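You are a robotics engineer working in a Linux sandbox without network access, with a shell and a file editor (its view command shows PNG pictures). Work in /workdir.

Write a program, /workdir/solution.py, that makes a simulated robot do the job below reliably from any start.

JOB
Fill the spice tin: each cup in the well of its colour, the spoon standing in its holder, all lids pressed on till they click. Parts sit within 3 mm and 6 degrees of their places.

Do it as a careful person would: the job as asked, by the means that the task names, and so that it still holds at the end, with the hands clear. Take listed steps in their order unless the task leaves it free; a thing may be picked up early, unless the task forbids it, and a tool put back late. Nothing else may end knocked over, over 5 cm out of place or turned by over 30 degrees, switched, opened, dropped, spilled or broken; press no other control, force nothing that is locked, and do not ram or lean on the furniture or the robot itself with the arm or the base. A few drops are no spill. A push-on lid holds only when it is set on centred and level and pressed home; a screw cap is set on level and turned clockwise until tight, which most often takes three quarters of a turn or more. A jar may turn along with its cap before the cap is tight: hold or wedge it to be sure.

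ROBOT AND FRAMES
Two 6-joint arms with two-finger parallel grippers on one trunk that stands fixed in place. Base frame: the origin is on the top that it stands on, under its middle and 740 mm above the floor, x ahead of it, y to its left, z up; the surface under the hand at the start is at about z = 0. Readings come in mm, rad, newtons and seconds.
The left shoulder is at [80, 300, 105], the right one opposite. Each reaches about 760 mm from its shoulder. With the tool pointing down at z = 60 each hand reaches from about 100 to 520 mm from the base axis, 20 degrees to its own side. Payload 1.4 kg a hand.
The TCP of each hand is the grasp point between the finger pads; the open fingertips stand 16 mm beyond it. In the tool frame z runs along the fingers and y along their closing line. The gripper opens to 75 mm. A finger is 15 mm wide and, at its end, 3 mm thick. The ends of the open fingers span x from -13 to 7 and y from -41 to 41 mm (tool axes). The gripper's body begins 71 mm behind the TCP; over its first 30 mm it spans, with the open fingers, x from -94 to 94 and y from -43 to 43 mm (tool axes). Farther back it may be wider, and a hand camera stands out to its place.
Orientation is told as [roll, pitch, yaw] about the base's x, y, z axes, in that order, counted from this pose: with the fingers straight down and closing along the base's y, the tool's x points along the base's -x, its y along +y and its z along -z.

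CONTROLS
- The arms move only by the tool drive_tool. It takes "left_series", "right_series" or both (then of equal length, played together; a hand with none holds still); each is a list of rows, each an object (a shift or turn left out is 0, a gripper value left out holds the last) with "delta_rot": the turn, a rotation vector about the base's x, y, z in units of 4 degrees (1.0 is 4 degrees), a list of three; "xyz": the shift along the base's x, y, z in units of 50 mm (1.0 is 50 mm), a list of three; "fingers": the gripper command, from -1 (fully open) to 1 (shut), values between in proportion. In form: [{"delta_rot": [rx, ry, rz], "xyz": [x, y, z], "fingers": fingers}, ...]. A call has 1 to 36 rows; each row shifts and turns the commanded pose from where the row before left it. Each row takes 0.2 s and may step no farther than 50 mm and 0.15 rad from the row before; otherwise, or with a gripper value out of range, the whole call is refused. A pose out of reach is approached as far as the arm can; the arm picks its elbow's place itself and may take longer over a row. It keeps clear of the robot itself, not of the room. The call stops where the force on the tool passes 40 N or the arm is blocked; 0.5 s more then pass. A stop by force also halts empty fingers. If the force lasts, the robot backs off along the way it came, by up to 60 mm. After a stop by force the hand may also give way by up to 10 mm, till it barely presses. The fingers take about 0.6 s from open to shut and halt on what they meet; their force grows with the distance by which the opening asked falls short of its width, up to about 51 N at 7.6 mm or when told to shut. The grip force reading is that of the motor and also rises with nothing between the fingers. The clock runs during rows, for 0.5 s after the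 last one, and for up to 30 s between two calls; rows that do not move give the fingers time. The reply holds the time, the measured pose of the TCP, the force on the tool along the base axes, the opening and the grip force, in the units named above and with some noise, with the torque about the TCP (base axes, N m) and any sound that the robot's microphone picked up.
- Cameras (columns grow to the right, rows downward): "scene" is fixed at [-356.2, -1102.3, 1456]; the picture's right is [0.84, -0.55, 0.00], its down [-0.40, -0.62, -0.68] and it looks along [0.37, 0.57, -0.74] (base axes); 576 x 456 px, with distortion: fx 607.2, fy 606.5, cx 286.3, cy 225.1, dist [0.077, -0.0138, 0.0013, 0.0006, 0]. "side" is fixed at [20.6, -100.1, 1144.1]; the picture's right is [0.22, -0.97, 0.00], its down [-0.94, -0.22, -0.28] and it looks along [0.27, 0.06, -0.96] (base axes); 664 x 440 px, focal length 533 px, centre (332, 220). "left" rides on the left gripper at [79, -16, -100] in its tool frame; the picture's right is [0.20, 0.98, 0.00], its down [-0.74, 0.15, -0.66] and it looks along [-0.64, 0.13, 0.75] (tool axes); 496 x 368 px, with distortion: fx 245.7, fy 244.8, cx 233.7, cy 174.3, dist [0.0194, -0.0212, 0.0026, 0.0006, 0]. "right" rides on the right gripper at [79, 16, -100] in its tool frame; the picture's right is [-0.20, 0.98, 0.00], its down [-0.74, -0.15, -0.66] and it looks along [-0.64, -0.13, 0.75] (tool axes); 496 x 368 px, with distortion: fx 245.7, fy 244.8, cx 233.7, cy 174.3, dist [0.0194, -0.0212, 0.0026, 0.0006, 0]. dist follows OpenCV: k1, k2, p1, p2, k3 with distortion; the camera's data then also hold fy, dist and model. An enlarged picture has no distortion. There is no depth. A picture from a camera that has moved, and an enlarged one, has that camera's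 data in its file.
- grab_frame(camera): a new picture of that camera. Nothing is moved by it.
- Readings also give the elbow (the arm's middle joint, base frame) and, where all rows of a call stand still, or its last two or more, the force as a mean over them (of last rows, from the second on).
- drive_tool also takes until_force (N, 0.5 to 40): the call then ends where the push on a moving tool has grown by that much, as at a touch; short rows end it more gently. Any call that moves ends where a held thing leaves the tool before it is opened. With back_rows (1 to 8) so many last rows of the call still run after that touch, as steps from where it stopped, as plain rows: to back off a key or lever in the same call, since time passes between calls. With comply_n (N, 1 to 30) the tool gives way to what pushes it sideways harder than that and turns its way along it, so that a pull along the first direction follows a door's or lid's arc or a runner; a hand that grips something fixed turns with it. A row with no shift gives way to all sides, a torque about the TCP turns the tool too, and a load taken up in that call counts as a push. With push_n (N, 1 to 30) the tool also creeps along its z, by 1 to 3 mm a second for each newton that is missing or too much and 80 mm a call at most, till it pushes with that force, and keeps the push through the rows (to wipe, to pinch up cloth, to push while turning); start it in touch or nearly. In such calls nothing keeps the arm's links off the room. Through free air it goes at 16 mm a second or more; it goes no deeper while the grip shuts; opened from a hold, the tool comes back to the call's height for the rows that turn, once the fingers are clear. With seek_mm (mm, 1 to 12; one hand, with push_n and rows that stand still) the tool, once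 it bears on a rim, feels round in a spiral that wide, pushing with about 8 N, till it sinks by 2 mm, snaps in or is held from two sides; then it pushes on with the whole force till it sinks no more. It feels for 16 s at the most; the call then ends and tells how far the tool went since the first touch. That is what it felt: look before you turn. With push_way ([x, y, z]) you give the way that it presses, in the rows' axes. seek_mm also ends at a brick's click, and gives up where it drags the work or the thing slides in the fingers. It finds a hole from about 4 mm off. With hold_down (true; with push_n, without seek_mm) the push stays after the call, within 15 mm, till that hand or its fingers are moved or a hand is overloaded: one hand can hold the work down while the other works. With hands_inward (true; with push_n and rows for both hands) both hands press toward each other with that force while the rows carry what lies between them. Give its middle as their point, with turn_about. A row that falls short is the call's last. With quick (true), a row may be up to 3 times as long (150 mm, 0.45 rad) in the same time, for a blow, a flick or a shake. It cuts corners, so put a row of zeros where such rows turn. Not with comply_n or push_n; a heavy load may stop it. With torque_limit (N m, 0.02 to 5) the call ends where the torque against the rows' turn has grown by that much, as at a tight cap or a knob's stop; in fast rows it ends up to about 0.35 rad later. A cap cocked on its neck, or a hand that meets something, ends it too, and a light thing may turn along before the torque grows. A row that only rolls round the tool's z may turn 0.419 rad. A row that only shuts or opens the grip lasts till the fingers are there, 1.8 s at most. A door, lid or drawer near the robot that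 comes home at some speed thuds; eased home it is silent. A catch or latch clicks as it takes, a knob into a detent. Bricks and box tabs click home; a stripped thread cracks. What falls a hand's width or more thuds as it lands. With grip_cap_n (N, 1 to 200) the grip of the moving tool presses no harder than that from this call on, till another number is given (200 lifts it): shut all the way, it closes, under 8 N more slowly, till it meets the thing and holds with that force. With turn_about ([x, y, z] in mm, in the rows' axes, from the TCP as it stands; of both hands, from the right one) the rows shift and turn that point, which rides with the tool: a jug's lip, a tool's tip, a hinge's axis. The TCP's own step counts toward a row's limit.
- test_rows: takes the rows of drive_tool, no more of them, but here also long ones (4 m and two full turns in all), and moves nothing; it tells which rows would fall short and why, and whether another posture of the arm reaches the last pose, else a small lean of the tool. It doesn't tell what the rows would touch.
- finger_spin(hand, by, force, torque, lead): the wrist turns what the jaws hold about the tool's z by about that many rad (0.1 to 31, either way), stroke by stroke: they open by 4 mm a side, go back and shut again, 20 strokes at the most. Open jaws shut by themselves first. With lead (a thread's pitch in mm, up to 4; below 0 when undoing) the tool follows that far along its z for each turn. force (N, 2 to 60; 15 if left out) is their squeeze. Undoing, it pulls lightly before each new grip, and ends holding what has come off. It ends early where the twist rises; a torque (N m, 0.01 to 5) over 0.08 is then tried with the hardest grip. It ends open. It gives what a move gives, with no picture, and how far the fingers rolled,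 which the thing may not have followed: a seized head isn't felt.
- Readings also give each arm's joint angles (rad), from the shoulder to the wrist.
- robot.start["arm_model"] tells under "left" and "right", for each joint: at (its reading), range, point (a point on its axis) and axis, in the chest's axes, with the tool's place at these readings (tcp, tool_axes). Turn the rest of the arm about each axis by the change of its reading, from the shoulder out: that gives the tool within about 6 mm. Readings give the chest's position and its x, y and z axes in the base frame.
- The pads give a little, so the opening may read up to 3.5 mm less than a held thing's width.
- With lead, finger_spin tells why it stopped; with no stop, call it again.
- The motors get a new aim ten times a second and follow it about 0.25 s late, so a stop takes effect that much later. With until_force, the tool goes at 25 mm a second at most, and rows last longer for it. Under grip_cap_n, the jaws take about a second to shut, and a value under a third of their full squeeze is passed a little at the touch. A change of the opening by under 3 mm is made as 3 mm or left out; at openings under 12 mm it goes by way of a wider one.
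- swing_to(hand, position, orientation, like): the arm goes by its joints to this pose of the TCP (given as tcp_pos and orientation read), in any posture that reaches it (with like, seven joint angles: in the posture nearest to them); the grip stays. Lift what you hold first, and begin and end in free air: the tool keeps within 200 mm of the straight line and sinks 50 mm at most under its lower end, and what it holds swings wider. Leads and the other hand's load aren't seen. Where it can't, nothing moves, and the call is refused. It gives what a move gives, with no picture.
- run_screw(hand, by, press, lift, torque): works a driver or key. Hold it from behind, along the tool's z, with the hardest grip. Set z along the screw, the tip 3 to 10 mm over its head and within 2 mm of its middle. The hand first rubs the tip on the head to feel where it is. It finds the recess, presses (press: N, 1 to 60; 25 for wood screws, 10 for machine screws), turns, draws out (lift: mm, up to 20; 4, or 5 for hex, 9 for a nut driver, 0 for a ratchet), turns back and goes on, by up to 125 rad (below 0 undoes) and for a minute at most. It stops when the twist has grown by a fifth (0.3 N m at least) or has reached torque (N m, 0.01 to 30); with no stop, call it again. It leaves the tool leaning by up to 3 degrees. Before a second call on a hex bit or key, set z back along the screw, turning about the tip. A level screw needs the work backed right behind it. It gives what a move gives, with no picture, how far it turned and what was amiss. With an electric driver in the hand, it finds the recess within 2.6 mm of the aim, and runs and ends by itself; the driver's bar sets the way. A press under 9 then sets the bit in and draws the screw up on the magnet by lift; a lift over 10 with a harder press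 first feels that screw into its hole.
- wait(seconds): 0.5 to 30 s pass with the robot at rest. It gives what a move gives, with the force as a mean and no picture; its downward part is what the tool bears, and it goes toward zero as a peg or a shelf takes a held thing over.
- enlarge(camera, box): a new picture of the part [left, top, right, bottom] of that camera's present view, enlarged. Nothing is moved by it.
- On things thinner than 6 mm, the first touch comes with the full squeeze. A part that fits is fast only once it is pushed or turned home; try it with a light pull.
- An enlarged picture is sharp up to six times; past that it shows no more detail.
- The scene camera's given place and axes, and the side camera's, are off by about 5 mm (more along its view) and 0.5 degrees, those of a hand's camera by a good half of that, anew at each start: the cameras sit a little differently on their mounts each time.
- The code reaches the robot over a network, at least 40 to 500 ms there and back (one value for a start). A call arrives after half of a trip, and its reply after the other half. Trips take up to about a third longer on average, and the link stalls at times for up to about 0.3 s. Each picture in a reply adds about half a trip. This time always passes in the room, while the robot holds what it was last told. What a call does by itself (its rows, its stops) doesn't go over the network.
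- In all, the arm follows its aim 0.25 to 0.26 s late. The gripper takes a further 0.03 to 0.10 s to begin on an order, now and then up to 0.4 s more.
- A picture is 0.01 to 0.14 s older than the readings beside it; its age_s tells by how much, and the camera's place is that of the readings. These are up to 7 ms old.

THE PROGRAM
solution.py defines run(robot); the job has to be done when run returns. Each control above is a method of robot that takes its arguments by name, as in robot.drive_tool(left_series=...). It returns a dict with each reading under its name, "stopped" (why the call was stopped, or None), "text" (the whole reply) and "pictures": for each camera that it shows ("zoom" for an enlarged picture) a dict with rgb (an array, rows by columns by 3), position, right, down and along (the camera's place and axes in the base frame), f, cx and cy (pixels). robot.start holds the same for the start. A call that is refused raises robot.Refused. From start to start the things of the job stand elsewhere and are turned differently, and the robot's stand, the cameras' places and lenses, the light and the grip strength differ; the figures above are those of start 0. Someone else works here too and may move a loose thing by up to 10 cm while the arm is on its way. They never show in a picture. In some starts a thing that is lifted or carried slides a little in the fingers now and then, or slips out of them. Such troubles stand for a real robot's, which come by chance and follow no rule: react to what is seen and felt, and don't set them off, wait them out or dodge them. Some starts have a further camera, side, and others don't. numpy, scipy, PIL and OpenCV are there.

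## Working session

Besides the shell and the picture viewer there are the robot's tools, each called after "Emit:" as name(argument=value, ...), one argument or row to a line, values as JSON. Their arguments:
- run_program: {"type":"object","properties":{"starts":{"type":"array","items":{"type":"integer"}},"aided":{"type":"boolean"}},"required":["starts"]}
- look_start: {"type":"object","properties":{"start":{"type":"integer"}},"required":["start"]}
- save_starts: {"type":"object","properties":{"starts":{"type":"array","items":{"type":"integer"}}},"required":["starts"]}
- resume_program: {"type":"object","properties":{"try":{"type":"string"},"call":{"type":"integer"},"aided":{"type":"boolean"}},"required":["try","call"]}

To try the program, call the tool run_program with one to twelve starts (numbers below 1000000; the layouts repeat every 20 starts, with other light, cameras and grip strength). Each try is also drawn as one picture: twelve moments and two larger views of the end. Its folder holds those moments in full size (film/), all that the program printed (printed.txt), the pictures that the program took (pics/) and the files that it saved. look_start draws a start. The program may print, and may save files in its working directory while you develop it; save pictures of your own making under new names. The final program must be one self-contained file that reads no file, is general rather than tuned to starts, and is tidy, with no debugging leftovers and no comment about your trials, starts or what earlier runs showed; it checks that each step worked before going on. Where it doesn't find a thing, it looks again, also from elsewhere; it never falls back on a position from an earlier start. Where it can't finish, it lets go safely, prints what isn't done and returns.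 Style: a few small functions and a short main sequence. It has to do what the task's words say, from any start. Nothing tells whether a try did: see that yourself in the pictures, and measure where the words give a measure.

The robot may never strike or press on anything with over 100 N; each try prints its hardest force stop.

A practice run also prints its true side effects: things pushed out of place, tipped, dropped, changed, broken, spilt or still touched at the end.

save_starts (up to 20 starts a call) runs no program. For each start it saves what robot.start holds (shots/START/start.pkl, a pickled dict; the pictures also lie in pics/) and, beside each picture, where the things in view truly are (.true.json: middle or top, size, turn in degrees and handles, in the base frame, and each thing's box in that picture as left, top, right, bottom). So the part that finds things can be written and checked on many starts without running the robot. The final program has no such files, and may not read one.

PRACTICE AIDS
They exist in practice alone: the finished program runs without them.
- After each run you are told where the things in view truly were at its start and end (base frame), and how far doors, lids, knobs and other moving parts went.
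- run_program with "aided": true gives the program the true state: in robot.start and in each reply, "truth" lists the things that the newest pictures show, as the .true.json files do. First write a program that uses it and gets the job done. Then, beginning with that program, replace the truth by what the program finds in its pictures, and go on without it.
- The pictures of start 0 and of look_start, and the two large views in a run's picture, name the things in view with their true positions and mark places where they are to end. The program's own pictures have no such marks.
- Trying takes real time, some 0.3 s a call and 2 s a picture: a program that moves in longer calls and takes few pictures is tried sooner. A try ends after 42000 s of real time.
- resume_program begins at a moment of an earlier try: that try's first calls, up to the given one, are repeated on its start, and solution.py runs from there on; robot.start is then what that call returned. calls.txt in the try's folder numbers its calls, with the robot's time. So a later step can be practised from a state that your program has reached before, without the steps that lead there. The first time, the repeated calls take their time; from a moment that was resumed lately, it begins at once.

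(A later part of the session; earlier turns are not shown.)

```bash
cd /workdir && wc -l src/*.py && cat src/a_base.py src/b_arm.py
```

```text
   98 src/a_base.py
  187 src/b_arm.py
  110 src/c_things.py
  116 src/d_sight.py
  117 src/e_spot.py
  114 src/f_scene.py
  209 src/g_handle.py
  171 src/h_job.py
   36 src/m_main.py
   53 src/z_dev.py
 1211 total
"""Fill the spice tin: the spoon, the seven cups, their lids, and last the big lid."""
import collections
import itertools

import cv2
import numpy as np
from scipy.ndimage import gaussian_filter1d
from scipy.optimize import linear_sum_assignment
from scipy.spatial.transform import Rotation

# Lengths are in mm and angles in degrees, except for joint angles and rotation vectors.
UP = np.array([0.0, 0.0, 1.0])
DOWN = np.diag([-1.0, 1.0, -1.0])          # tool axes with the fingers straight down


class Trouble(Exception):
    """A step did not work out."""


# ---------------------------------------------------------------- geometry

def rot(vector):
    return cv2.Rodrigues(np.asarray(vector, float))[0]


def rotvec(matrix):
    return Rotation.from_matrix(matrix).as_rotvec()


def unit(vectors):
    return vectors / (np.linalg.norm(vectors, axis=-1, keepdims=True) + 1e-9)


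def heading(degrees):
    angle = np.radians(degrees)
    return np.stack([np.cos(angle), np.sin(angle), 0 * angle], -1)


def bearing(vector):
    return np.degrees(np.arctan2(vector[1], vector[0]))


def wrap(degrees, period=360.0):
    return (degrees + period / 2) % period - period / 2


def apart(a, b):
    return float(np.hypot(a[0] - b[0], a[1] - b[1]))


def at_height(point, z):
    return np.array([point[0], point[1], z], float)


def turned(yaw):
    return rot(UP * np.radians(yaw))


def yaw_of(axes):
    return bearing(axes[:, 1]) - 90


def tool_axes(yaw, lean):
    """Tool axes: the fingers lean toward `yaw` and close level across it."""
    return turned(yaw) @ rot([0, -np.radians(lean), 0]) @ DOWN


class Body:
    """Something with a pose, which is kept in the frame of its parent."""

    def __init__(self, place, axes=np.eye(3), parent=None):
        self.place, self.axes, self.parent = np.array(place, float), axes, parent

    def pose(self):
        if self.parent is None:
            return self.place, self.axes
        place, axes = self.parent.pose()
        return place + axes @ self.place, axes @ self.axes

    def world(self, points):
        place, axes = self.pose()
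        return place + points @ axes.T

    def local(self, points):
        place, axes = self.pose()
        return (points - place) @ axes

    def attach(self, parent):
        """Ride on another parent, or on none, from now on."""
        self.place, self.axes = self.pose()
        self.parent = parent
        if parent is not None:
            self.place, self.axes = parent.local(self.place), parent.pose()[1].T @ self.axes

    def rides_on(self, other):
        return self is other or (self.parent is not None and self.parent.rides_on(other))


# ---------------------------------------------------------------- the arms

JOINTS = [0, 1, 3, 4, 5, 6]                       # the readings that belong to real joints
PLAY = np.array([7, 18, 18, 13, 11, 11]) / 1000   # rad by which friction holds each joint back
STIFFNESS = np.array([80, 80, 80, 10, 10, 10]) * 1000     # N mm for each rad that a joint lags
FULL_OPEN = 75.0


class Chain:
    """Kinematics of one arm."""

    def __init__(self, model, chest):
        self.rest = np.array(model["at"])[JOINTS]
        self.limits = np.array(model["range"])[JOINTS]
        self.points = np.array(model["point"])[JOINTS] + chest
        self.axes = unit(np.array(model["axis"])[JOINTS])
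        self.tcp = np.array(model["tcp"]) + chest
        self.tool = Rotation.from_matrix(np.array(model["tool_axes"]).T).as_matrix()
        self.base = self.points[0]

    def forward(self, q):
        """TCP, tool axes and Jacobian (with 200 mm to a rad of turn)."""
        turn, shift, points, axes = np.eye(3), np.zeros(3), [], []
        for point, axis, angle in zip(self.points, self.axes, q - self.rest):
            points.append(turn @ point + shift)
            axes.append(turn @ axis)
            turn = turn @ rot(axis * angle)
            shift = points[-1] - turn @ point
        tcp, axes = turn @ self.tcp + shift, np.array(axes)
        return tcp, turn @ self.tool, np.vstack([np.cross(axes, tcp - points).T, 200 * axes.T])

    def nearest(self, tcp, axes, q=None, margin=0.0):
        """The joint angles that come nearest to a pose, and whether they reach it."""
        if q is None:
            q = self.rest.copy()
            q[0] = self.axes[0, 2] * np.radians(bearing(tcp - self.base))
        for _ in range(30):
            here, now, jacobian = self.forward(q)
            error = np.r_[tcp - here, 200 * rotvec(axes @ now.T)]
            if np.linalg.norm(error) < 0.02:
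                return q, True
            step = np.linalg.solve(jacobian.T @ jacobian + 4 * np.eye(6), jacobian.T @ error)
            q = np.clip(q + step / max(1, 2 * np.abs(step).max()),
                        self.limits[:, 0] + margin, self.limits[:, 1] - margin)
        return q, False


class Arm(Body):
    """One arm. Its pose is that of the TCP: the readings, corrected by what its camera has seen."""

    def __init__(self, robot, side):
        super().__init__(np.zeros(3))
        self.robot, self.side = robot, side
        self.chain = Chain(robot.start["arm_model"][side], np.array(robot.start["chest position"]))
        self.skew, self.shift = np.eye(3), np.zeros(3)   # true pose against the readings
        self.mount = np.zeros(3)                         # true place of the camera against the given one
        self.slack = np.zeros(6)                         # command minus joint angle
        self.way, self.lead = np.ones(6), PLAY           # how the joints ran in the last landing
        self.yaw_doubt = 0.05 ** 2                       # variance of the skew about z
        self.held, self.origin = None, None              # what it holds; where and how it took that
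        self.snaps = 0
        self.read(robot.start)

    def read(self, reply):
        self.read_tcp = np.array(reply[self.side + "_tcp_pos"])
        self.read_axes = Rotation.from_euler("xyz", reply[self.side + "_orientation"]).as_matrix() @ DOWN
        self.place, self.axes = self.read_tcp + self.shift, self.skew @ self.read_axes
        self.width = reply[self.side + "_grip_width"]
        self.force = np.array(reply[self.side + "_contact_force"])
        coarse = np.array(reply[self.side + "_joint angles"])[JOINTS]
        here, _, jacobian = self.chain.forward(coarse)
        self.q = coarse + np.linalg.pinv(jacobian[:3]) @ (self.read_tcp - here)

    def learn(self):
        """Keep what a fit has changed in the pose as the correction of the readings."""
        self.skew, self.shift = self.axes @ self.read_axes.T, self.place - self.read_tcp

    def nearest(self, tcp, axes, near=None, margin=0.0):
        return self.chain.nearest(tcp - self.shift, self.skew.T @ axes, near, margin)

    def reaches(self, tcp, axes):
        return self.nearest(tcp, axes, margin=0.07)[1]

    def solve(self, tcp, axes, near=None):
        q, reached = self.nearest(tcp, axes, near)
        if not reached:
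            raise Trouble(f"the {self.side} hand cannot reach {np.round(tcp)}")
        return q

    def drive(self, commands, opening=None, rest=0, **options):
        """Play joint commands as rows, and keep track of the slack in each joint."""
        command = self.q + self.slack
        last, rows = self.chain.forward(command), []
        for command in commands:
            pose = self.chain.forward(command)
            shift, turn = pose[0] - last[0], rotvec(pose[1] @ last[1].T)
            parts = int(max(np.linalg.norm(shift) / 48, np.linalg.norm(turn) / 0.145)) + 1
            rows += [{"xyz": list(shift / 50 / parts), "delta_rot": list(np.degrees(turn) / 4 / parts)}] * parts
            last = pose
        rows += [{"xyz": [0, 0, 0]}] * rest
        if opening is not None:
            rows = [dict(row, fingers=float(np.clip(1 - 2 * opening / FULL_OPEN, -1, 1))) for row in rows]
        for first in range(0, len(rows), 36):
            reply = self.robot.drive_tool(**{self.side + "_series": rows[first:first + 36]}, **options)
            self.read(reply)
            self.snaps += "snap" in str(reply.get("heard"))
            if reply["stopped"]:
                self.slack = np.zeros(6)
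                raise Trouble(reply["stopped"])
        self.slack = command - self.q

    def follow(self, path, **options):
        """Go through joint postures, leading each joint by its friction."""
        commands, last, lead, before = [], self.q, self.slack.copy(), self.q
        for q in path:
            moves = np.abs(q - last) > 0.001
            lead = np.where(moves, np.sign(q - last) * PLAY, lead)
            last = np.where(moves, q, last)
            commands.append(last + lead)
        self.drive(commands, rest=2, **options)
        slid = (np.abs(self.q - before) > 0.01) & (np.abs(self.q - path[-1]) < 0.05)
        self.slack += np.where(slid, 0.3 * (lead - self.slack), 0)

    def swing(self, tcp, axes, **options):
        """Move to a pose in free air, on a straight line as far as the arm's reach allows."""
        goal, path, ends = self.solve(tcp, axes), [self.q], []
        for place, own in ((self.place, self.axes), (tcp, axes)):
            ends.append((wrap(yaw_of(own) - bearing(place - self.chain.base)), turned(-yaw_of(own)) @ own))
        (twist, lean), (last_twist, last_lean) = ends
        count = int(max(np.linalg.norm(tcp - self.place) / 30, np.abs(goal - self.q).max() / 0.1)) + 2
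        for step in range(1, count):
            part = step / count
            place = self.place + part * (tcp - self.place)
            yaw = bearing(place - self.chain.base) + twist + part * (last_twist - twist)
            q, reached = self.nearest(place, turned(yaw) @ rot(part * rotvec(last_lean @ lean.T)) @ lean, path[-1])
            path.append(q if reached else path[-1] + (goal - path[-1]) / (count - step + 1))
        self.follow(path[1:] + [goal], **options)

    def plumb_line(self, tcp, axes, heights):
        """The postures at these heights over a pose, and which joints have a way to run between them."""
        path = np.array([self.nearest(tcp + UP * height, axes, self.q)[0] for height in heights])
        return path, np.abs(path[-1] - path[0]) > 0.0004 * min(abs(heights[-1] - heights[0]), 30)

    def lift(self, height, **options):
        """Go straight up, or down. Joints with hardly any way are left alone, as they would jump."""
        path, runs = self.plumb_line(self.place, self.axes, np.linspace(0, height, int(abs(height) / 9) + 2))
        way = np.sign(path[-1] - path[0])
        lead = np.where(self.slack * way > 0, way * np.minimum(self.slack * way, 1.5 * PLAY), way * PLAY)
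        self.drive([np.where(runs, q + lead, self.q + self.slack) for q in path[1:]], rest=1, **options)

    def land(self, tcp, axes, rise):
        """Come straight down on a pose from `rise` above it. Up there, joints with hardly any way take a run-up."""
        goal = self.solve(tcp, axes, self.q)
        path, runs = self.plumb_line(tcp, axes, np.linspace(rise, 0, int(rise / 9) + 2))
        way = np.where(runs, np.sign(goal - path[0]), 1)
        lead = np.where(way == self.way, self.lead, way * PLAY)
        stays, now = ~runs & (np.abs(goal - self.q) < 0.0012), self.q + self.slack
        if tcp[2] + rise > self.place[2] + 5:
            self.lift(tcp[2] + rise - self.place[2])
        top = np.where(runs, path[0] - way * PLAY, now)
        run_up = [goal - PLAY - 0.03] * 2 + [goal + lead - back for back in (0.02, 0.01, 0, 0)]
        self.drive([np.where(runs | stays, top, q) for q in run_up]
                   + [np.where(stays, now, np.where(runs, q, goal) + lead) for q in path], rest=1)
        self.way, self.lead = way, lead + 0.4 * np.where(stays, 0, self.slack - lead)

    def settle(self, tcp, axes, rise, within):
        """Land again and again, till the readings show the TCP close to its goal."""
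        for attempt in range(5):
            self.land(tcp, axes, rise)
            if apart(self.place, tcp) < within * (1 + attempt / 4) and abs(self.place[2] - tcp[2]) < 2.5:
                return

    def press(self, forces):
        """Press straight down, harder and harder, till something snaps."""
        before, snaps = self.q + self.slack, self.snaps
        give = -self.chain.forward(self.q)[2][2] / STIFFNESS
        for force in forces:
            self.drive([before + give * (force - 3), before + give * force], rest=2)
            note("press", force, self.force, self.place)
            if self.snaps > snaps:
                break
        self.drive([before + give * force / 2, before])

    def grip(self, opening, **options):
        self.drive([], opening=opening, rest=4, **options)
```

```bash
cd /workdir && cat src/c_things.py src/d_sight.py
```

```text
# ---------------------------------------------------------------- the things

# A shape has its origin in the middle of its foot. Rings are round edges: (x, y, z, radius, side), where side
# is 0 for all round, 1 for the near side alone and -1 for the far side. Tubes are its bulk: (x, y, bottom, top,
# inner radius, outer radius). Posts are tubes whose sides show. Grip is the height and width at which it is held.
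Shape = collections.namedtuple("Shape", "rings tubes posts radius height grip")
TRAY = 4.0
WELLS = {"turmeric": np.zeros(3), "urad": 61.3 * heading(-30), "mustard": 61.3 * heading(30),
         "chilli": 61.3 * heading(-90), "cumin": 61.3 * heading(-150), "fennel": 61.3 * heading(90),
         "masoor": 61.3 * heading(150)}          # in the order of the instruction sheet
HOLDER = np.array([82.2, 0.0, 29.3])              # the mouth of the spoon's holder
TIN = Shape([(x, y, 11.7, 25.7, 0) for x, y, _ in WELLS.values()]
            + [(0, 0, 50, 96, 0), (0, 0, 50, 95, 0), (82.2, 0, 28.6, 3.25, 0), (82.2, 0, 29, 5.5, -1)],
            [(0, 0, 0, 50, 95, 96)], [(82.2, 0, 12, 28.5, 0, 5.8)], 96, 50, None)
CUP = Shape([(0, 0, 42, 28, 0), (0, 0, 42, 26.5, 0)], [(0, 0, 0, 42, 0, 28)], [], 28, 42, (38.5, 56, [(-1, 10), (-3.5, 10), (-5.5, 10), (1.5, 10)]))
LID = Shape([(0, 0, 6, 29, 0), (0, 0, 6.8, 4.6, 1), (0, 0, 23.5, 5.65, -1)], [], [(0, 0, 11, 22.5, 0, 6)],
            29, 24, (17, 12, [(1, 10)]))
BIG_LID = Shape([(0, 0, 30.4, 85.2, 0), (0, 0, 28, 95.3, -1), (0, 0, 12.3, 96.2, 1), (0, 0, 9.5, 98.2, 1),
                 (0, 0, 31.4, 11.1, 1), (0, 0, 51.5, 12.2, -1)], [(0, 0, 0, 28, 88, 95.3)],
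                [(0, 0, 35, 50.5, 0, 12.6)], 100, 52, (43, 25, [(1, 10)]))
SPOON = Shape([(0, 0, 0, 2.5, 1)], [(0, 0, 36, 51, 0, 2)], [(0, 0, 0, 32, 0, 2.5)], 8, 53, (43, 6, [(-2, 7)]))
SPOON_IN_STAND = SPOON._replace(rings=[(0, 0, 0, 6.8, 1), (0, 0, 15.9, 3.76, 0), (0, 0, 15.9, 6.8, -1)],
                                posts=[(0, 0, 0, 15.5, 0, 6.8), (0, 0, 16, 32, 0, 2.5)])
BOWL, BOWL_SIZE = np.array([-2.1, 0, 42.9]), np.array([4.7, 7.5, 10.1])    # half an ellipsoid, hollow toward -x
FINGER = np.array([[-39.4, 1, -26.1], [-5.7, 0, 15.9], [6.7, 0, 16], [7.2, 2.7, 17.1], [7.3, 7.7, -11],
                   [7.3, 19.6, -39.4]])           # outline from the camera's side; y counts from the pad


def both_fingers(points, opening):
    return [(points + [0, opening / 2, 0]) * [1, side, 1] for side in (1, -1)]


def stroke(start, end, count):
    """Points along a straight edge, and its direction at each."""
    parts = (np.arange(count)[:, None] + 0.7) / (count + 0.4)
    return start + parts * (end - start), np.tile(unit(end - start), (count, 1))


class Thing(Body):
    def __init__(self, name, shape, place, axes=np.eye(3), parent=None):
        super().__init__(place, axes, parent)
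        self.name, self.shape = name, shape

    def corners(self, margin):
        """Points all round its foot and its top."""
        circle = (self.shape.radius + margin) * heading(np.arange(0, 360, 30))
        return self.world(np.vstack([circle, circle + UP * self.shape.height]))

    def overlaps(self, other):
        """Whether the two stand where both cannot."""
        mine, theirs = self.pose()[0], other.pose()[0]
        return abs(mine[2] - theirs[2]) < 20 and apart(mine, theirs) < self.shape.radius + other.shape.radius - 12

    def gap(self, points):
        """How near the points come to it, or to the room under it."""
        points, gaps = self.local(points), []
        for x, y, _, top, inner, outer in self.shape.tubes + self.shape.posts:
            reach = np.linalg.norm(points[:, :2] - [x, y], axis=1)
            aside, above = np.maximum(inner - reach, reach - outer), points[:, 2] - top
            gaps.append(np.where((aside > 0) & (above > 0), np.hypot(aside, above), np.maximum(aside, above)).min())
        return min(gaps)

    def edges(self, eye):
        """Points and directions of the edges that may show from `eye`; all in the thing's frame."""
        found = []
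        for x, y, z, radius, side in self.shape.rings:
            angles = np.linspace(-180, 180, int(12 * np.sqrt(radius)), endpoint=False)
            angles = angles[side * heading(angles)[:, 0] >= 0.45 * abs(side)] + bearing(eye - [x, y, 0])
            found.append(([x, y, z] + radius * heading(angles), heading(angles + 90)))
        for x, y, bottom, top, _, radius in self.shape.posts:
            for side in radius * heading(bearing(eye - [x, y, 0]) + np.array([-90, 90])):
                found.append(stroke(side + [x, y, bottom], side + [x, y, top], int((top - bottom) / 2) + 1))
        return [np.vstack(part) for part in zip(*found)]

    def hides(self, points, eye, margin):
        """Which points it hides from `eye`, if it were thicker by `margin`."""
        points, eye = self.local(points), self.local(eye)
        hidden, rays = np.zeros(len(points), bool), eye - points
        for x, y, bottom, top, inner, outer in self.shape.tubes + self.shape.posts:
            ends = (np.array([[bottom - margin], [top + margin]]) - points[:, 2]) / (rays[:, 2] + 1e-6)
            first, last = np.sort(np.clip(ends, 0, 1), axis=0)
            start, way = points[:, :2] - [x, y], rays[:, :2]
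            closest = np.clip(-(start * way).sum(1) / (way * way).sum(1), first, last)
            reach = np.linalg.norm(start + np.array([closest, first, last])[..., None] * way, axis=2)
            hidden |= (last > first) & (reach[0] < outer + margin) & (reach.max(0) > inner + margin)
        return hidden


class Spoon(Thing):
    def edges(self, eye):
        """Those of its handle, the rim of its bowl, and the outline of the bowl's back."""
        found, circle = [super().edges(eye)], heading(np.arange(0, 360, 12))[:, :2]
        for facing in (np.array([1, 0, 0]), unit((eye - BOWL) / BOWL_SIZE)):
            across = unit(np.cross(facing, UP))
            points = circle @ [across, np.cross(across, facing)]
            points = points[(points[:, 0] >= 0) & (points[:, 2] > -0.9)]
            found.append((BOWL + points * BOWL_SIZE, unit(np.cross(facing, points) * BOWL_SIZE)))
        return [np.vstack(part) for part in zip(*found)]


class Fingers(Thing):
    def __init__(self, arm):
        super().__init__("fingers", None, np.zeros(3), parent=arm)

    def edges(self, eye):
        found = [stroke(start, end, count) for outline in both_fingers(FINGER, self.parent.width)
                 for start, end, count in zip(outline, outline[1:], (12, 3, 2, 8, 10))]
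        return [np.vstack(part) for part in zip(*found)]


# ---------------------------------------------------------------- pictures

class View(Body):
    """A picture from a hand's camera. It is good for as long as that hand stands still."""

    def __init__(self, arm, picture):
        axes = Rotation.from_matrix(np.array([picture[key] for key in ("right", "down", "along")]).T).as_matrix()
        super().__init__((picture["position"] - arm.read_tcp) @ arm.read_axes + arm.mount,
                         arm.read_axes.T @ axes, arm)
        self.focal = np.array([picture["f"], picture.get("fy", picture["f"])])
        self.centre = np.array([picture["cx"], picture["cy"]]) - 0.5
        self.rgb = picture["rgb"].astype(np.float32) / 255
        self.size = self.rgb.shape[1::-1]
        if "dist" in picture:
            lens = np.vstack([np.c_[np.diag(self.focal), self.centre], UP])
            maps = cv2.initUndistortRectifyMap(lens, np.array(picture["dist"]), None, lens, self.size, cv2.CV_32F)
            self.rgb = np.clip(cv2.remap(self.rgb, *maps, cv2.INTER_CUBIC, borderMode=cv2.BORDER_REPLICATE), 0, 1)
        self.lab = cv2.cvtColor(self.rgb, cv2.COLOR_RGB2Lab)
        self.free = self.past_hand()

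    def past_hand(self):
        """Mask of the pixels that the camera's own gripper does not cover."""
        free = np.ones(self.size[::-1], np.uint8)
        finger = np.vstack([FINGER, [[7, 0, -62], [7, 30, -62], [-60, 0, -50]]])
        palm = np.array([[-60, -150, -38], [-60, 150, -38], [0, 150, -90], [0, -150, -90]])
        for part in both_fingers(finger, self.parent.width) + [palm]:
            cv2.fillConvexPoly(free, cv2.convexHull(self.pixels(self.parent.world(part)).astype(np.int32)), 0)
        rim = 2 * int(self.focal[0] / 130) + 3
        return cv2.erode(free, np.ones((rim, rim)), borderValue=0).astype(np.float32)

    def pixels(self, points):
        local = self.local(points)
        return local[..., :2] / np.maximum(local[..., 2:], 1) * self.focal + self.centre

    def shows(self, points):
        return sample(self.free, self.pixels(points)[None])[0] > 0.9


def sample(image, pixels):
    return cv2.remap(image, pixels.astype(np.float32), None, cv2.INTER_LINEAR)


def open_edges(view, thing, things):
    """The thing's edges that nothing hides in the view."""
    eye, axes = view.pose()[0], thing.pose()[1]
    points, ways = thing.edges(thing.local(eye))
    points = thing.world(points)
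    seen = view.shows(points)
    for other in things:
        seen &= ~other.hides(points, eye, -0.4 if other is thing else 0.8)
    return points[seen], ways[seen] @ axes.T


def edge_errors(view, points, ways, blur):
    """How far the picture's edges lie beside these, how sure that is, and which way that is measured."""
    local = view.local(points)
    across = unit(np.cross(ways, points - view.pose()[0]))
    spots = view.pixels(points)
    along = unit(view.pixels(points + 0.1 * ways) - spots)
    normal = along[:, ::-1] * [1, -1]
    scale = ((view.pixels(points + 0.1 * across) - spots) * normal).sum(1) / 0.1      # pixels to a mm
    spread = np.maximum(blur * np.abs(scale), 0.6)[:, None]
    steps = np.arange(-(3 * spread.max() + 2).round(), 3 * spread.max() + 2, 0.5)
    lines = spots[:, None] + steps[:, None] * normal[:, None]
    colours = sum(sample(view.lab, lines + k * along[:, None]) for k in (-1, 0, 1)) / 3
    slope = 2 * np.linalg.norm(gaussian_filter1d(colours, 1.2, axis=1, order=1), axis=2)
    left, middle, right = slope[:, :-2], slope[:, 1:-1], slope[:, 2:]
    peak = (middle > left) & (middle >= right) & (sample(view.free, lines[:, 1:-1]) > 0.9)
    where = steps[1:-1] + 0.25 * np.clip((left - right) / np.minimum(left + right - 2 * middle, -1e-6), -1, 1)
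    weight = peak * middle ** 2 / (middle ** 2 + 9) * np.exp(-0.5 * (where / spread) ** 2)
    total = weight.sum(1)
    return (weight * where).sum(1) / (total + 1e-9) / scale, total / (total + 0.15), across


def fit(views, things, freedom, screens=(), blurs=(3, 2.2, 1.6, 1.2, 0.9, 0.7, 0.5, 0.4, 0.4)):
    """Move bodies till the things' edges match the views; tell for each thing how much of it matches.

    `freedom` gives, for each body that may move, how unsure its turn and its place are."""
    sure = np.concatenate([1 / (np.r_[np.radians(turn), shift] + 1e-5) ** 2 for turn, shift in freedom.values()])
    moved, support = np.zeros(len(sure)), {}
    for blur in blurs:
        normal, pull = np.diag(sure), -sure * moved
        support = {thing: np.zeros(2) for thing in things}
        for view, thing in itertools.product(views, things):
            points, ways = open_edges(view, thing, screens)
            if len(points) < 3:
                continue
            errors, weights, across = edge_errors(view, points, ways, blur)
            support[thing] += weights.sum(), len(points)
            rows = np.hstack([(int(thing.rides_on(body)) - view.rides_on(body)) * leverage(body, points, across)
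                              for body in freedom])
            weights = weights / (0.5 + blur) ** 2
            normal += rows.T @ (weights[:, None] * rows)
            pull += rows.T @ (weights * errors)
        step = np.linalg.solve(normal, pull)
        moved += step
        for body, change in zip(freedom, step.reshape(-1, 6)):
            body.axes, body.place = rot(change[:3]) @ body.axes, body.place + change[3:]
    return {thing: matched / max(count, 25) for thing, (matched, count) in support.items()}


def leverage(body, points, across):
    """How a turn and a shift of the body, in its parent's axes, move points along `across`."""
    axes = np.eye(3) if body.parent is None else body.parent.pose()[1]
    return np.hstack([np.cross(points - body.pose()[0], across) @ axes, across @ axes])


def calibrate(arm, views):
    """Find where the camera truly sits, from the outline of the fingers in pictures of different scenes."""
    view = views[-1]
    view.lab = cv2.cvtColor(np.max([each.rgb for each in views], axis=0), cv2.COLOR_RGB2Lab)
    view.free, before = np.ones_like(view.free), view.place
    fit([view], [Fingers(arm)], {view: ([0, 0, 0], [4, 4, 4])}, blurs=(5, 5, 4, 3, 2, 1.5, 1, 0.7, 0.5))
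    arm.mount = arm.mount + view.place - before
```

```bash
cd /workdir && cat src/e_spot.py src/f_scene.py
```

```text
# ---------------------------------------------------------------- spotting things

CELL = 1.5          # mm to a pixel of a plan
TINTS = {"turmeric": (0.3, -1.5, -0.3), "masoor": (0.64, -0.55, -0.4), "chilli": (1.13, -0.21, -0.6),
         "urad": (0.06, -0.12, -0.33), "mustard": (0.14, -0.05, -1.6), "cumin": (0.32, -0.35, -1.05),
         "fennel": (-0.15, -0.64, -0.7), "tray": (-0.02, 0.04, -0.75), "wood": (0.3, -0.5, -0.3)}
TINT_SPREAD = np.array([0.08, 0.13, 0.25])


def tints(rgb):
    """For each pixel the logarithms of red to green, of blue to green, and of the brightness."""
    logs = np.log(rgb + 0.02)
    return np.dstack([logs[..., 0] - logs[..., 1], logs[..., 2] - logs[..., 1], logs.max(2)])


def brassiness(tint):
    """About 0.7 for brass, 0.2 for wood and 0 for steel."""
    return (-tint[..., 1] - 0.8 * tint[..., 0]) * (tint[..., 0] > 0.05)


class Plan:
    """A view redrawn as from straight above, true to scale for what lies at height z."""

    def __init__(self, view, z):
        self.eye, axes = view.pose()
        steps = np.arange(-210, 210, CELL)
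        middle = self.eye + 100 * unit(at_height(axes[:, 2], 0))
        self.points = np.dstack(np.meshgrid(middle[0] + steps, middle[1] + steps, z))
        pixels = view.pixels(self.points)
        self.free = (sample(view.free, pixels) > 0.9) & (unit(self.eye - self.points)[..., 2] > 0.46)
        self.lab = sample(view.lab, pixels)
        self.tint = tints(sample(view.rgb, pixels))

    def roundness(self, radius):
        """For each place, how much of a circle round it lies on edges."""
        smooth = cv2.GaussianBlur(self.lab, None, 0.7)
        across, down = (cv2.Sobel(smooth, -1, *way) / 8 for way in ((1, 0), (0, 1)))
        xx, yy, xy = (across ** 2).sum(2), (down ** 2).sum(2), (across * down).sum(2)
        steps = CELL * np.arange(-int(radius / CELL) - 4, int(radius / CELL) + 5)
        x, y = np.meshgrid(steps, steps)
        ring = np.exp(-0.5 * ((np.hypot(x, y) - radius) / 1.5) ** 2)
        ring, twice, weight = ring / ring.sum(), 2 * np.arctan2(y, x), self.free / (xx + yy + 4)
        edge = spread((xx - yy) * weight, ring * np.cos(twice)) + spread(2 * xy * weight, ring * np.sin(twice))
        return edge / np.maximum(spread(self.free, ring), 0.6)

    def discs(self, radius):
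        """Name and place of the round patches that have a spice's colour, the clearest first."""
        score, found = self.roundness(radius), []
        cells = np.argwhere((score > 0.5) & (score == cv2.dilate(score, disc(40))))
        for cell in sorted(map(tuple, cells), key=lambda cell: -score[cell]):
            tint, around = (self.tint_near(self.points[cell], *reach) for reach in ((0, 19), (30, 38)))
            off, name = min((np.linalg.norm((tint - TINTS[name]) / TINT_SPREAD), name) for name in TINTS)
            if off < 4 and name in WELLS and np.linalg.norm((tint - around) / TINT_SPREAD) > 0.9:
                found.append((name, self.points[cell]))
        return found

    def tint_near(self, place, inner, outer):
        distance = np.linalg.norm(self.points - place, axis=2)
        tints = self.tint[self.free & (distance >= inner) & (distance < outer)]
        return np.median(tints, axis=0) if len(tints) > 120 else np.full(3, np.nan)

    def blobs(self, mask):
        """Middle, width, area, tint and surrounding tint of each patch that is wholly in view."""
        mask = cv2.morphologyEx(mask.astype(np.uint8), cv2.MORPH_OPEN, disc(4))
        depth, (count, labels) = cv2.distanceTransform(mask, cv2.DIST_L2, 5), cv2.connectedComponents(mask)
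        for label in range(1, count):
            patch = labels == label
            if self.free[patch].all():
                middle = self.points[patch].mean(0)
                yield (middle, 2 * CELL * depth[patch].max() - CELL, patch.sum() * CELL ** 2,
                       np.median(self.tint[patch], axis=0), self.tint_near(middle, 16, 26))

    def lowered(self, place, z):
        """Where the line of sight through a place on the plan meets height z."""
        return self.eye + (place - self.eye) * (z - self.eye[2]) / (place[2] - self.eye[2])


def spread(image, kernel):
    return cv2.filter2D(image.astype(np.float32), -1, kernel, borderType=cv2.BORDER_CONSTANT)


def disc(diameter):
    size = 2 * int(diameter / CELL / 2) + 1
    return cv2.getStructuringElement(cv2.MORPH_ELLIPSE, (size, size))


def spot_tin(discs):
    """The tin, from three or more coloured discs that lie as its wells do."""
    best = []
    for (name, place), (other, there) in itertools.combinations(discs, 2):
        axes = turned(bearing(there - place) - bearing(WELLS[other] - WELLS[name]))
        agree = [each for each in discs if apart(place + axes @ (WELLS[each[0]] - WELLS[name]), each[1]) < 9]
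        best = max(best, agree, key=len)
    if len(best) < 3:
        return None
    wells, places = (np.array([x + 1j * y for x, y, _ in points])
                     for points in ([WELLS[name] for name, _ in best], [place for _, place in best]))
    yaw = np.angle(np.vdot(wells - wells.mean(), places - places.mean()))
    middle = places.mean() - wells.mean() * np.exp(1j * yaw)
    return Thing("tin", TIN, [middle.real, middle.imag, 0], rot(UP * yaw))


def spot_small_things(plan):
    """Lids by their black knobs, and the spoon as a small patch that is yellower than wood."""
    found, light = [], plan.tint[..., 2]
    for place, width, area, tint, around in plan.blobs(cv2.morphologyEx(light, cv2.MORPH_BLACKHAT, disc(42)) > 0.6):
        if tint[2] < -1.5 and np.abs(tint[:2]).max() < 0.25 and tint[2] + 0.7 < around[2]:
            if 9 < width < 17.5 and area < 560:
                found.append(Thing("lid", LID, at_height(plan.lowered(place, TRAY + 17), TRAY)))
            elif 19 < width < 34 and area < 1500:
                found.insert(0, Thing("big lid", BIG_LID, at_height(plan.lowered(place, TRAY + 43), TRAY)))
    for place, width, area, tint, around in plan.blobs(brassiness(plan.tint) > 0.42):
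        if width < 26 and 70 < area < 1100 and tint[1] > -1.25 and around[1] > -0.6:
            found.append(Spoon("spoon", SPOON_IN_STAND, at_height(plan.lowered(place, TRAY + 40), TRAY)))
    return found


# ---------------------------------------------------------------- what is where

FARTHEST = 515.0          # x of the hands' reach; what shows beyond it is drawn on the instruction sheet


class Scene:
    """What the hands' cameras have seen so far."""

    def __init__(self, robot):
        self.robot, self.things, self.tin = robot, [], None
        self.left, self.right = Arm(robot, "left"), Arm(robot, "right")
        self.homes = []              # where things stood on the left tray at first
        self.last_seen = {}          # by name: where a thing that has been lost was last seen
        self.last_look = {}          # for each arm: its place, its joints, and where it saw which loose things

    def loose(self, name=None):
        return [thing for thing in self.things if thing.parent is None and name in (None, thing.name)]

    def packed(self, name=None):
        return [thing for thing in self.things
                if thing.parent is not None and thing.rides_on(self.tin) and name in (None, thing.name)]

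    def forget(self, thing):
        self.things.remove(thing)
        self.last_seen[thing.name] = thing.pose()[0]

    def frame(self, arm):
        return View(arm, self.robot.grab_frame(camera=arm.side)["pictures"][arm.side])

    def close_up(self, view, points):
        """An enlarged picture of the part of a view that holds the points, in a list; none if they fill the view."""
        pixels, size = view.pixels(points), np.array(view.size)
        half = size * max((np.ptp(pixels, axis=0) / size).max() / 2, 0.1)
        if half[0] > 0.4 * size[0]:
            return []
        middle = np.clip((pixels.min(0) + pixels.max(0)) / 2, half, size - half)
        box = [int(value) for value in np.r_[middle - half, middle + half]]
        return [View(view.parent, self.robot.enlarge(camera=view.parent.side, box=box)["pictures"]["zoom"])]

    def look(self, arm, closely=None, unsure=None):
        """Take a picture, bring the scene and the arm's pose up to date, and return the things that it shows."""
        view, before = self.frame(arm), {thing: (thing.place, thing.axes) for thing in self.loose()}
        spotted = self.spot(view)
        spotted += [thing for thing in before if thing not in spotted
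                    and (thing is closely or apart(arm.place, thing.place) < thing.shape.radius + 20)]
        shown = spotted + self.packed() * (self.tin in spotted) + [arm.held] * bool(arm.held)
        views = [view] + (self.close_up(view, closely.corners(8)) if closely in shown else [])
        tilt = min(0.2 + 2 * np.abs(arm.q - self.last_look.get(arm, [0, 9])[1]).max(), 4)
        freedom = {arm: ([tilt, tilt, 0], [0, 0, 2 * tilt])}
        freedom.update({thing: ([0, 0, 3 * (thing.name in ("tin", "spoon"))], [6, 6, 0]) for thing in spotted})
        freedom.update({thing: ([0, 0, 0], [0.7, 0.7, 0]) for thing in self.packed() if thing.shape is CUP})
        if arm.held:
            freedom[arm.held.parent] = ([1, 1.5, 1], [2, 0.7, 2])
        if unsure:
            freedom[unsure] = ([3, 3, 0], [2, 2, 3])
        support = fit(views, shown, freedom, self.things)
        seen = [thing for thing in shown if support[thing] > 0.4]
        if self.tin not in seen and sum(thing in seen for thing in self.packed()) > 4:
            seen.append(self.tin)
        for thing in self.loose():
            if thing not in seen and thing in before:
                thing.place, thing.axes = before[thing]
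            if thing not in seen and (thing not in before or self.is_gone(thing, view, seen)):
                self.forget(thing)
        self.tin = next(iter(self.loose("tin")), None)
        self.straighten(arm, [thing for thing in seen if thing.parent is None])
        return seen

    def spot(self, view):
        """The loose things that a view seems to show, put where it shows them; new ones join the scene."""
        low, cups = Plan(view, 12), Plan(view, 46).discs(27.2)
        filled = [thing.name for thing in self.packed()]
        tin = spot_tin([each for each in low.discs(25.7) if each[0] not in filled]
                       + [each for each in cups if each[0] in filled])
        spotted = [self.enter(tin, 1000)] if tin else []
        self.tin = next(iter(self.loose("tin")), None)
        for thing in [Thing(name, CUP, at_height(place, TRAY)) for name, place in cups] + spot_small_things(low):
            top = thing.world(UP * thing.shape.height)[None]
            known = spotted + [each for each in self.things if each.parent or each is self.tin]
            if thing.place[0] < FARTHEST and not any(
                    each.overlaps(thing) or each.hides(top, low.eye, 3)[0] for each in known):
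                spotted.append(self.enter(thing, 45))
        return spotted

    def enter(self, thing, reach):
        for known in sorted(self.loose(thing.name), key=lambda each: apart(each.place, thing.place)):
            if apart(known.place, thing.place) < reach:
                known.place, known.axes = thing.place, thing.axes
                return known
        self.things.append(thing)
        return thing

    def is_gone(self, thing, view, seen):
        """Whether a thing that the view does not show ought to have been in it."""
        points, eye = thing.corners(3), view.pose()[0]
        plain = (unit(eye - thing.place)[2] > 0.7 and view.shows(points).all()
                 and not any(each.hides(points, eye, 3).any() for each in self.things if each is not thing))
        return thing is not self.tin and (plain or any(each.overlaps(thing) for each in seen))

    def straighten(self, arm, seen):
        """Correct the hand's yaw by how standing things seem to drift sideways as it travels."""
        was, _, places = self.last_look.get(arm, (None, None, {}))
        drifts = [thing.place - places[thing] for thing in seen if thing in places]
        if drifts and np.linalg.norm(np.median(drifts, axis=0)) < 4 + 0.1 * apart(arm.place, was):
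            sideways = np.cross(UP, arm.place - was)
            gain = arm.yaw_doubt / (arm.yaw_doubt * sideways @ sideways + 3.0 ** 2)
            turn = rot(UP * gain * (sideways @ np.median(drifts, axis=0)))
            arm.yaw_doubt = arm.yaw_doubt * (1 - gain * sideways @ sideways) + 0.002 ** 2
            for body in [arm] + seen:
                body.place, body.axes = arm.place + turn @ (body.place - arm.place), turn @ body.axes
        arm.learn()
        self.last_look[arm] = arm.place, arm.q, {thing: thing.place for thing in seen}
```

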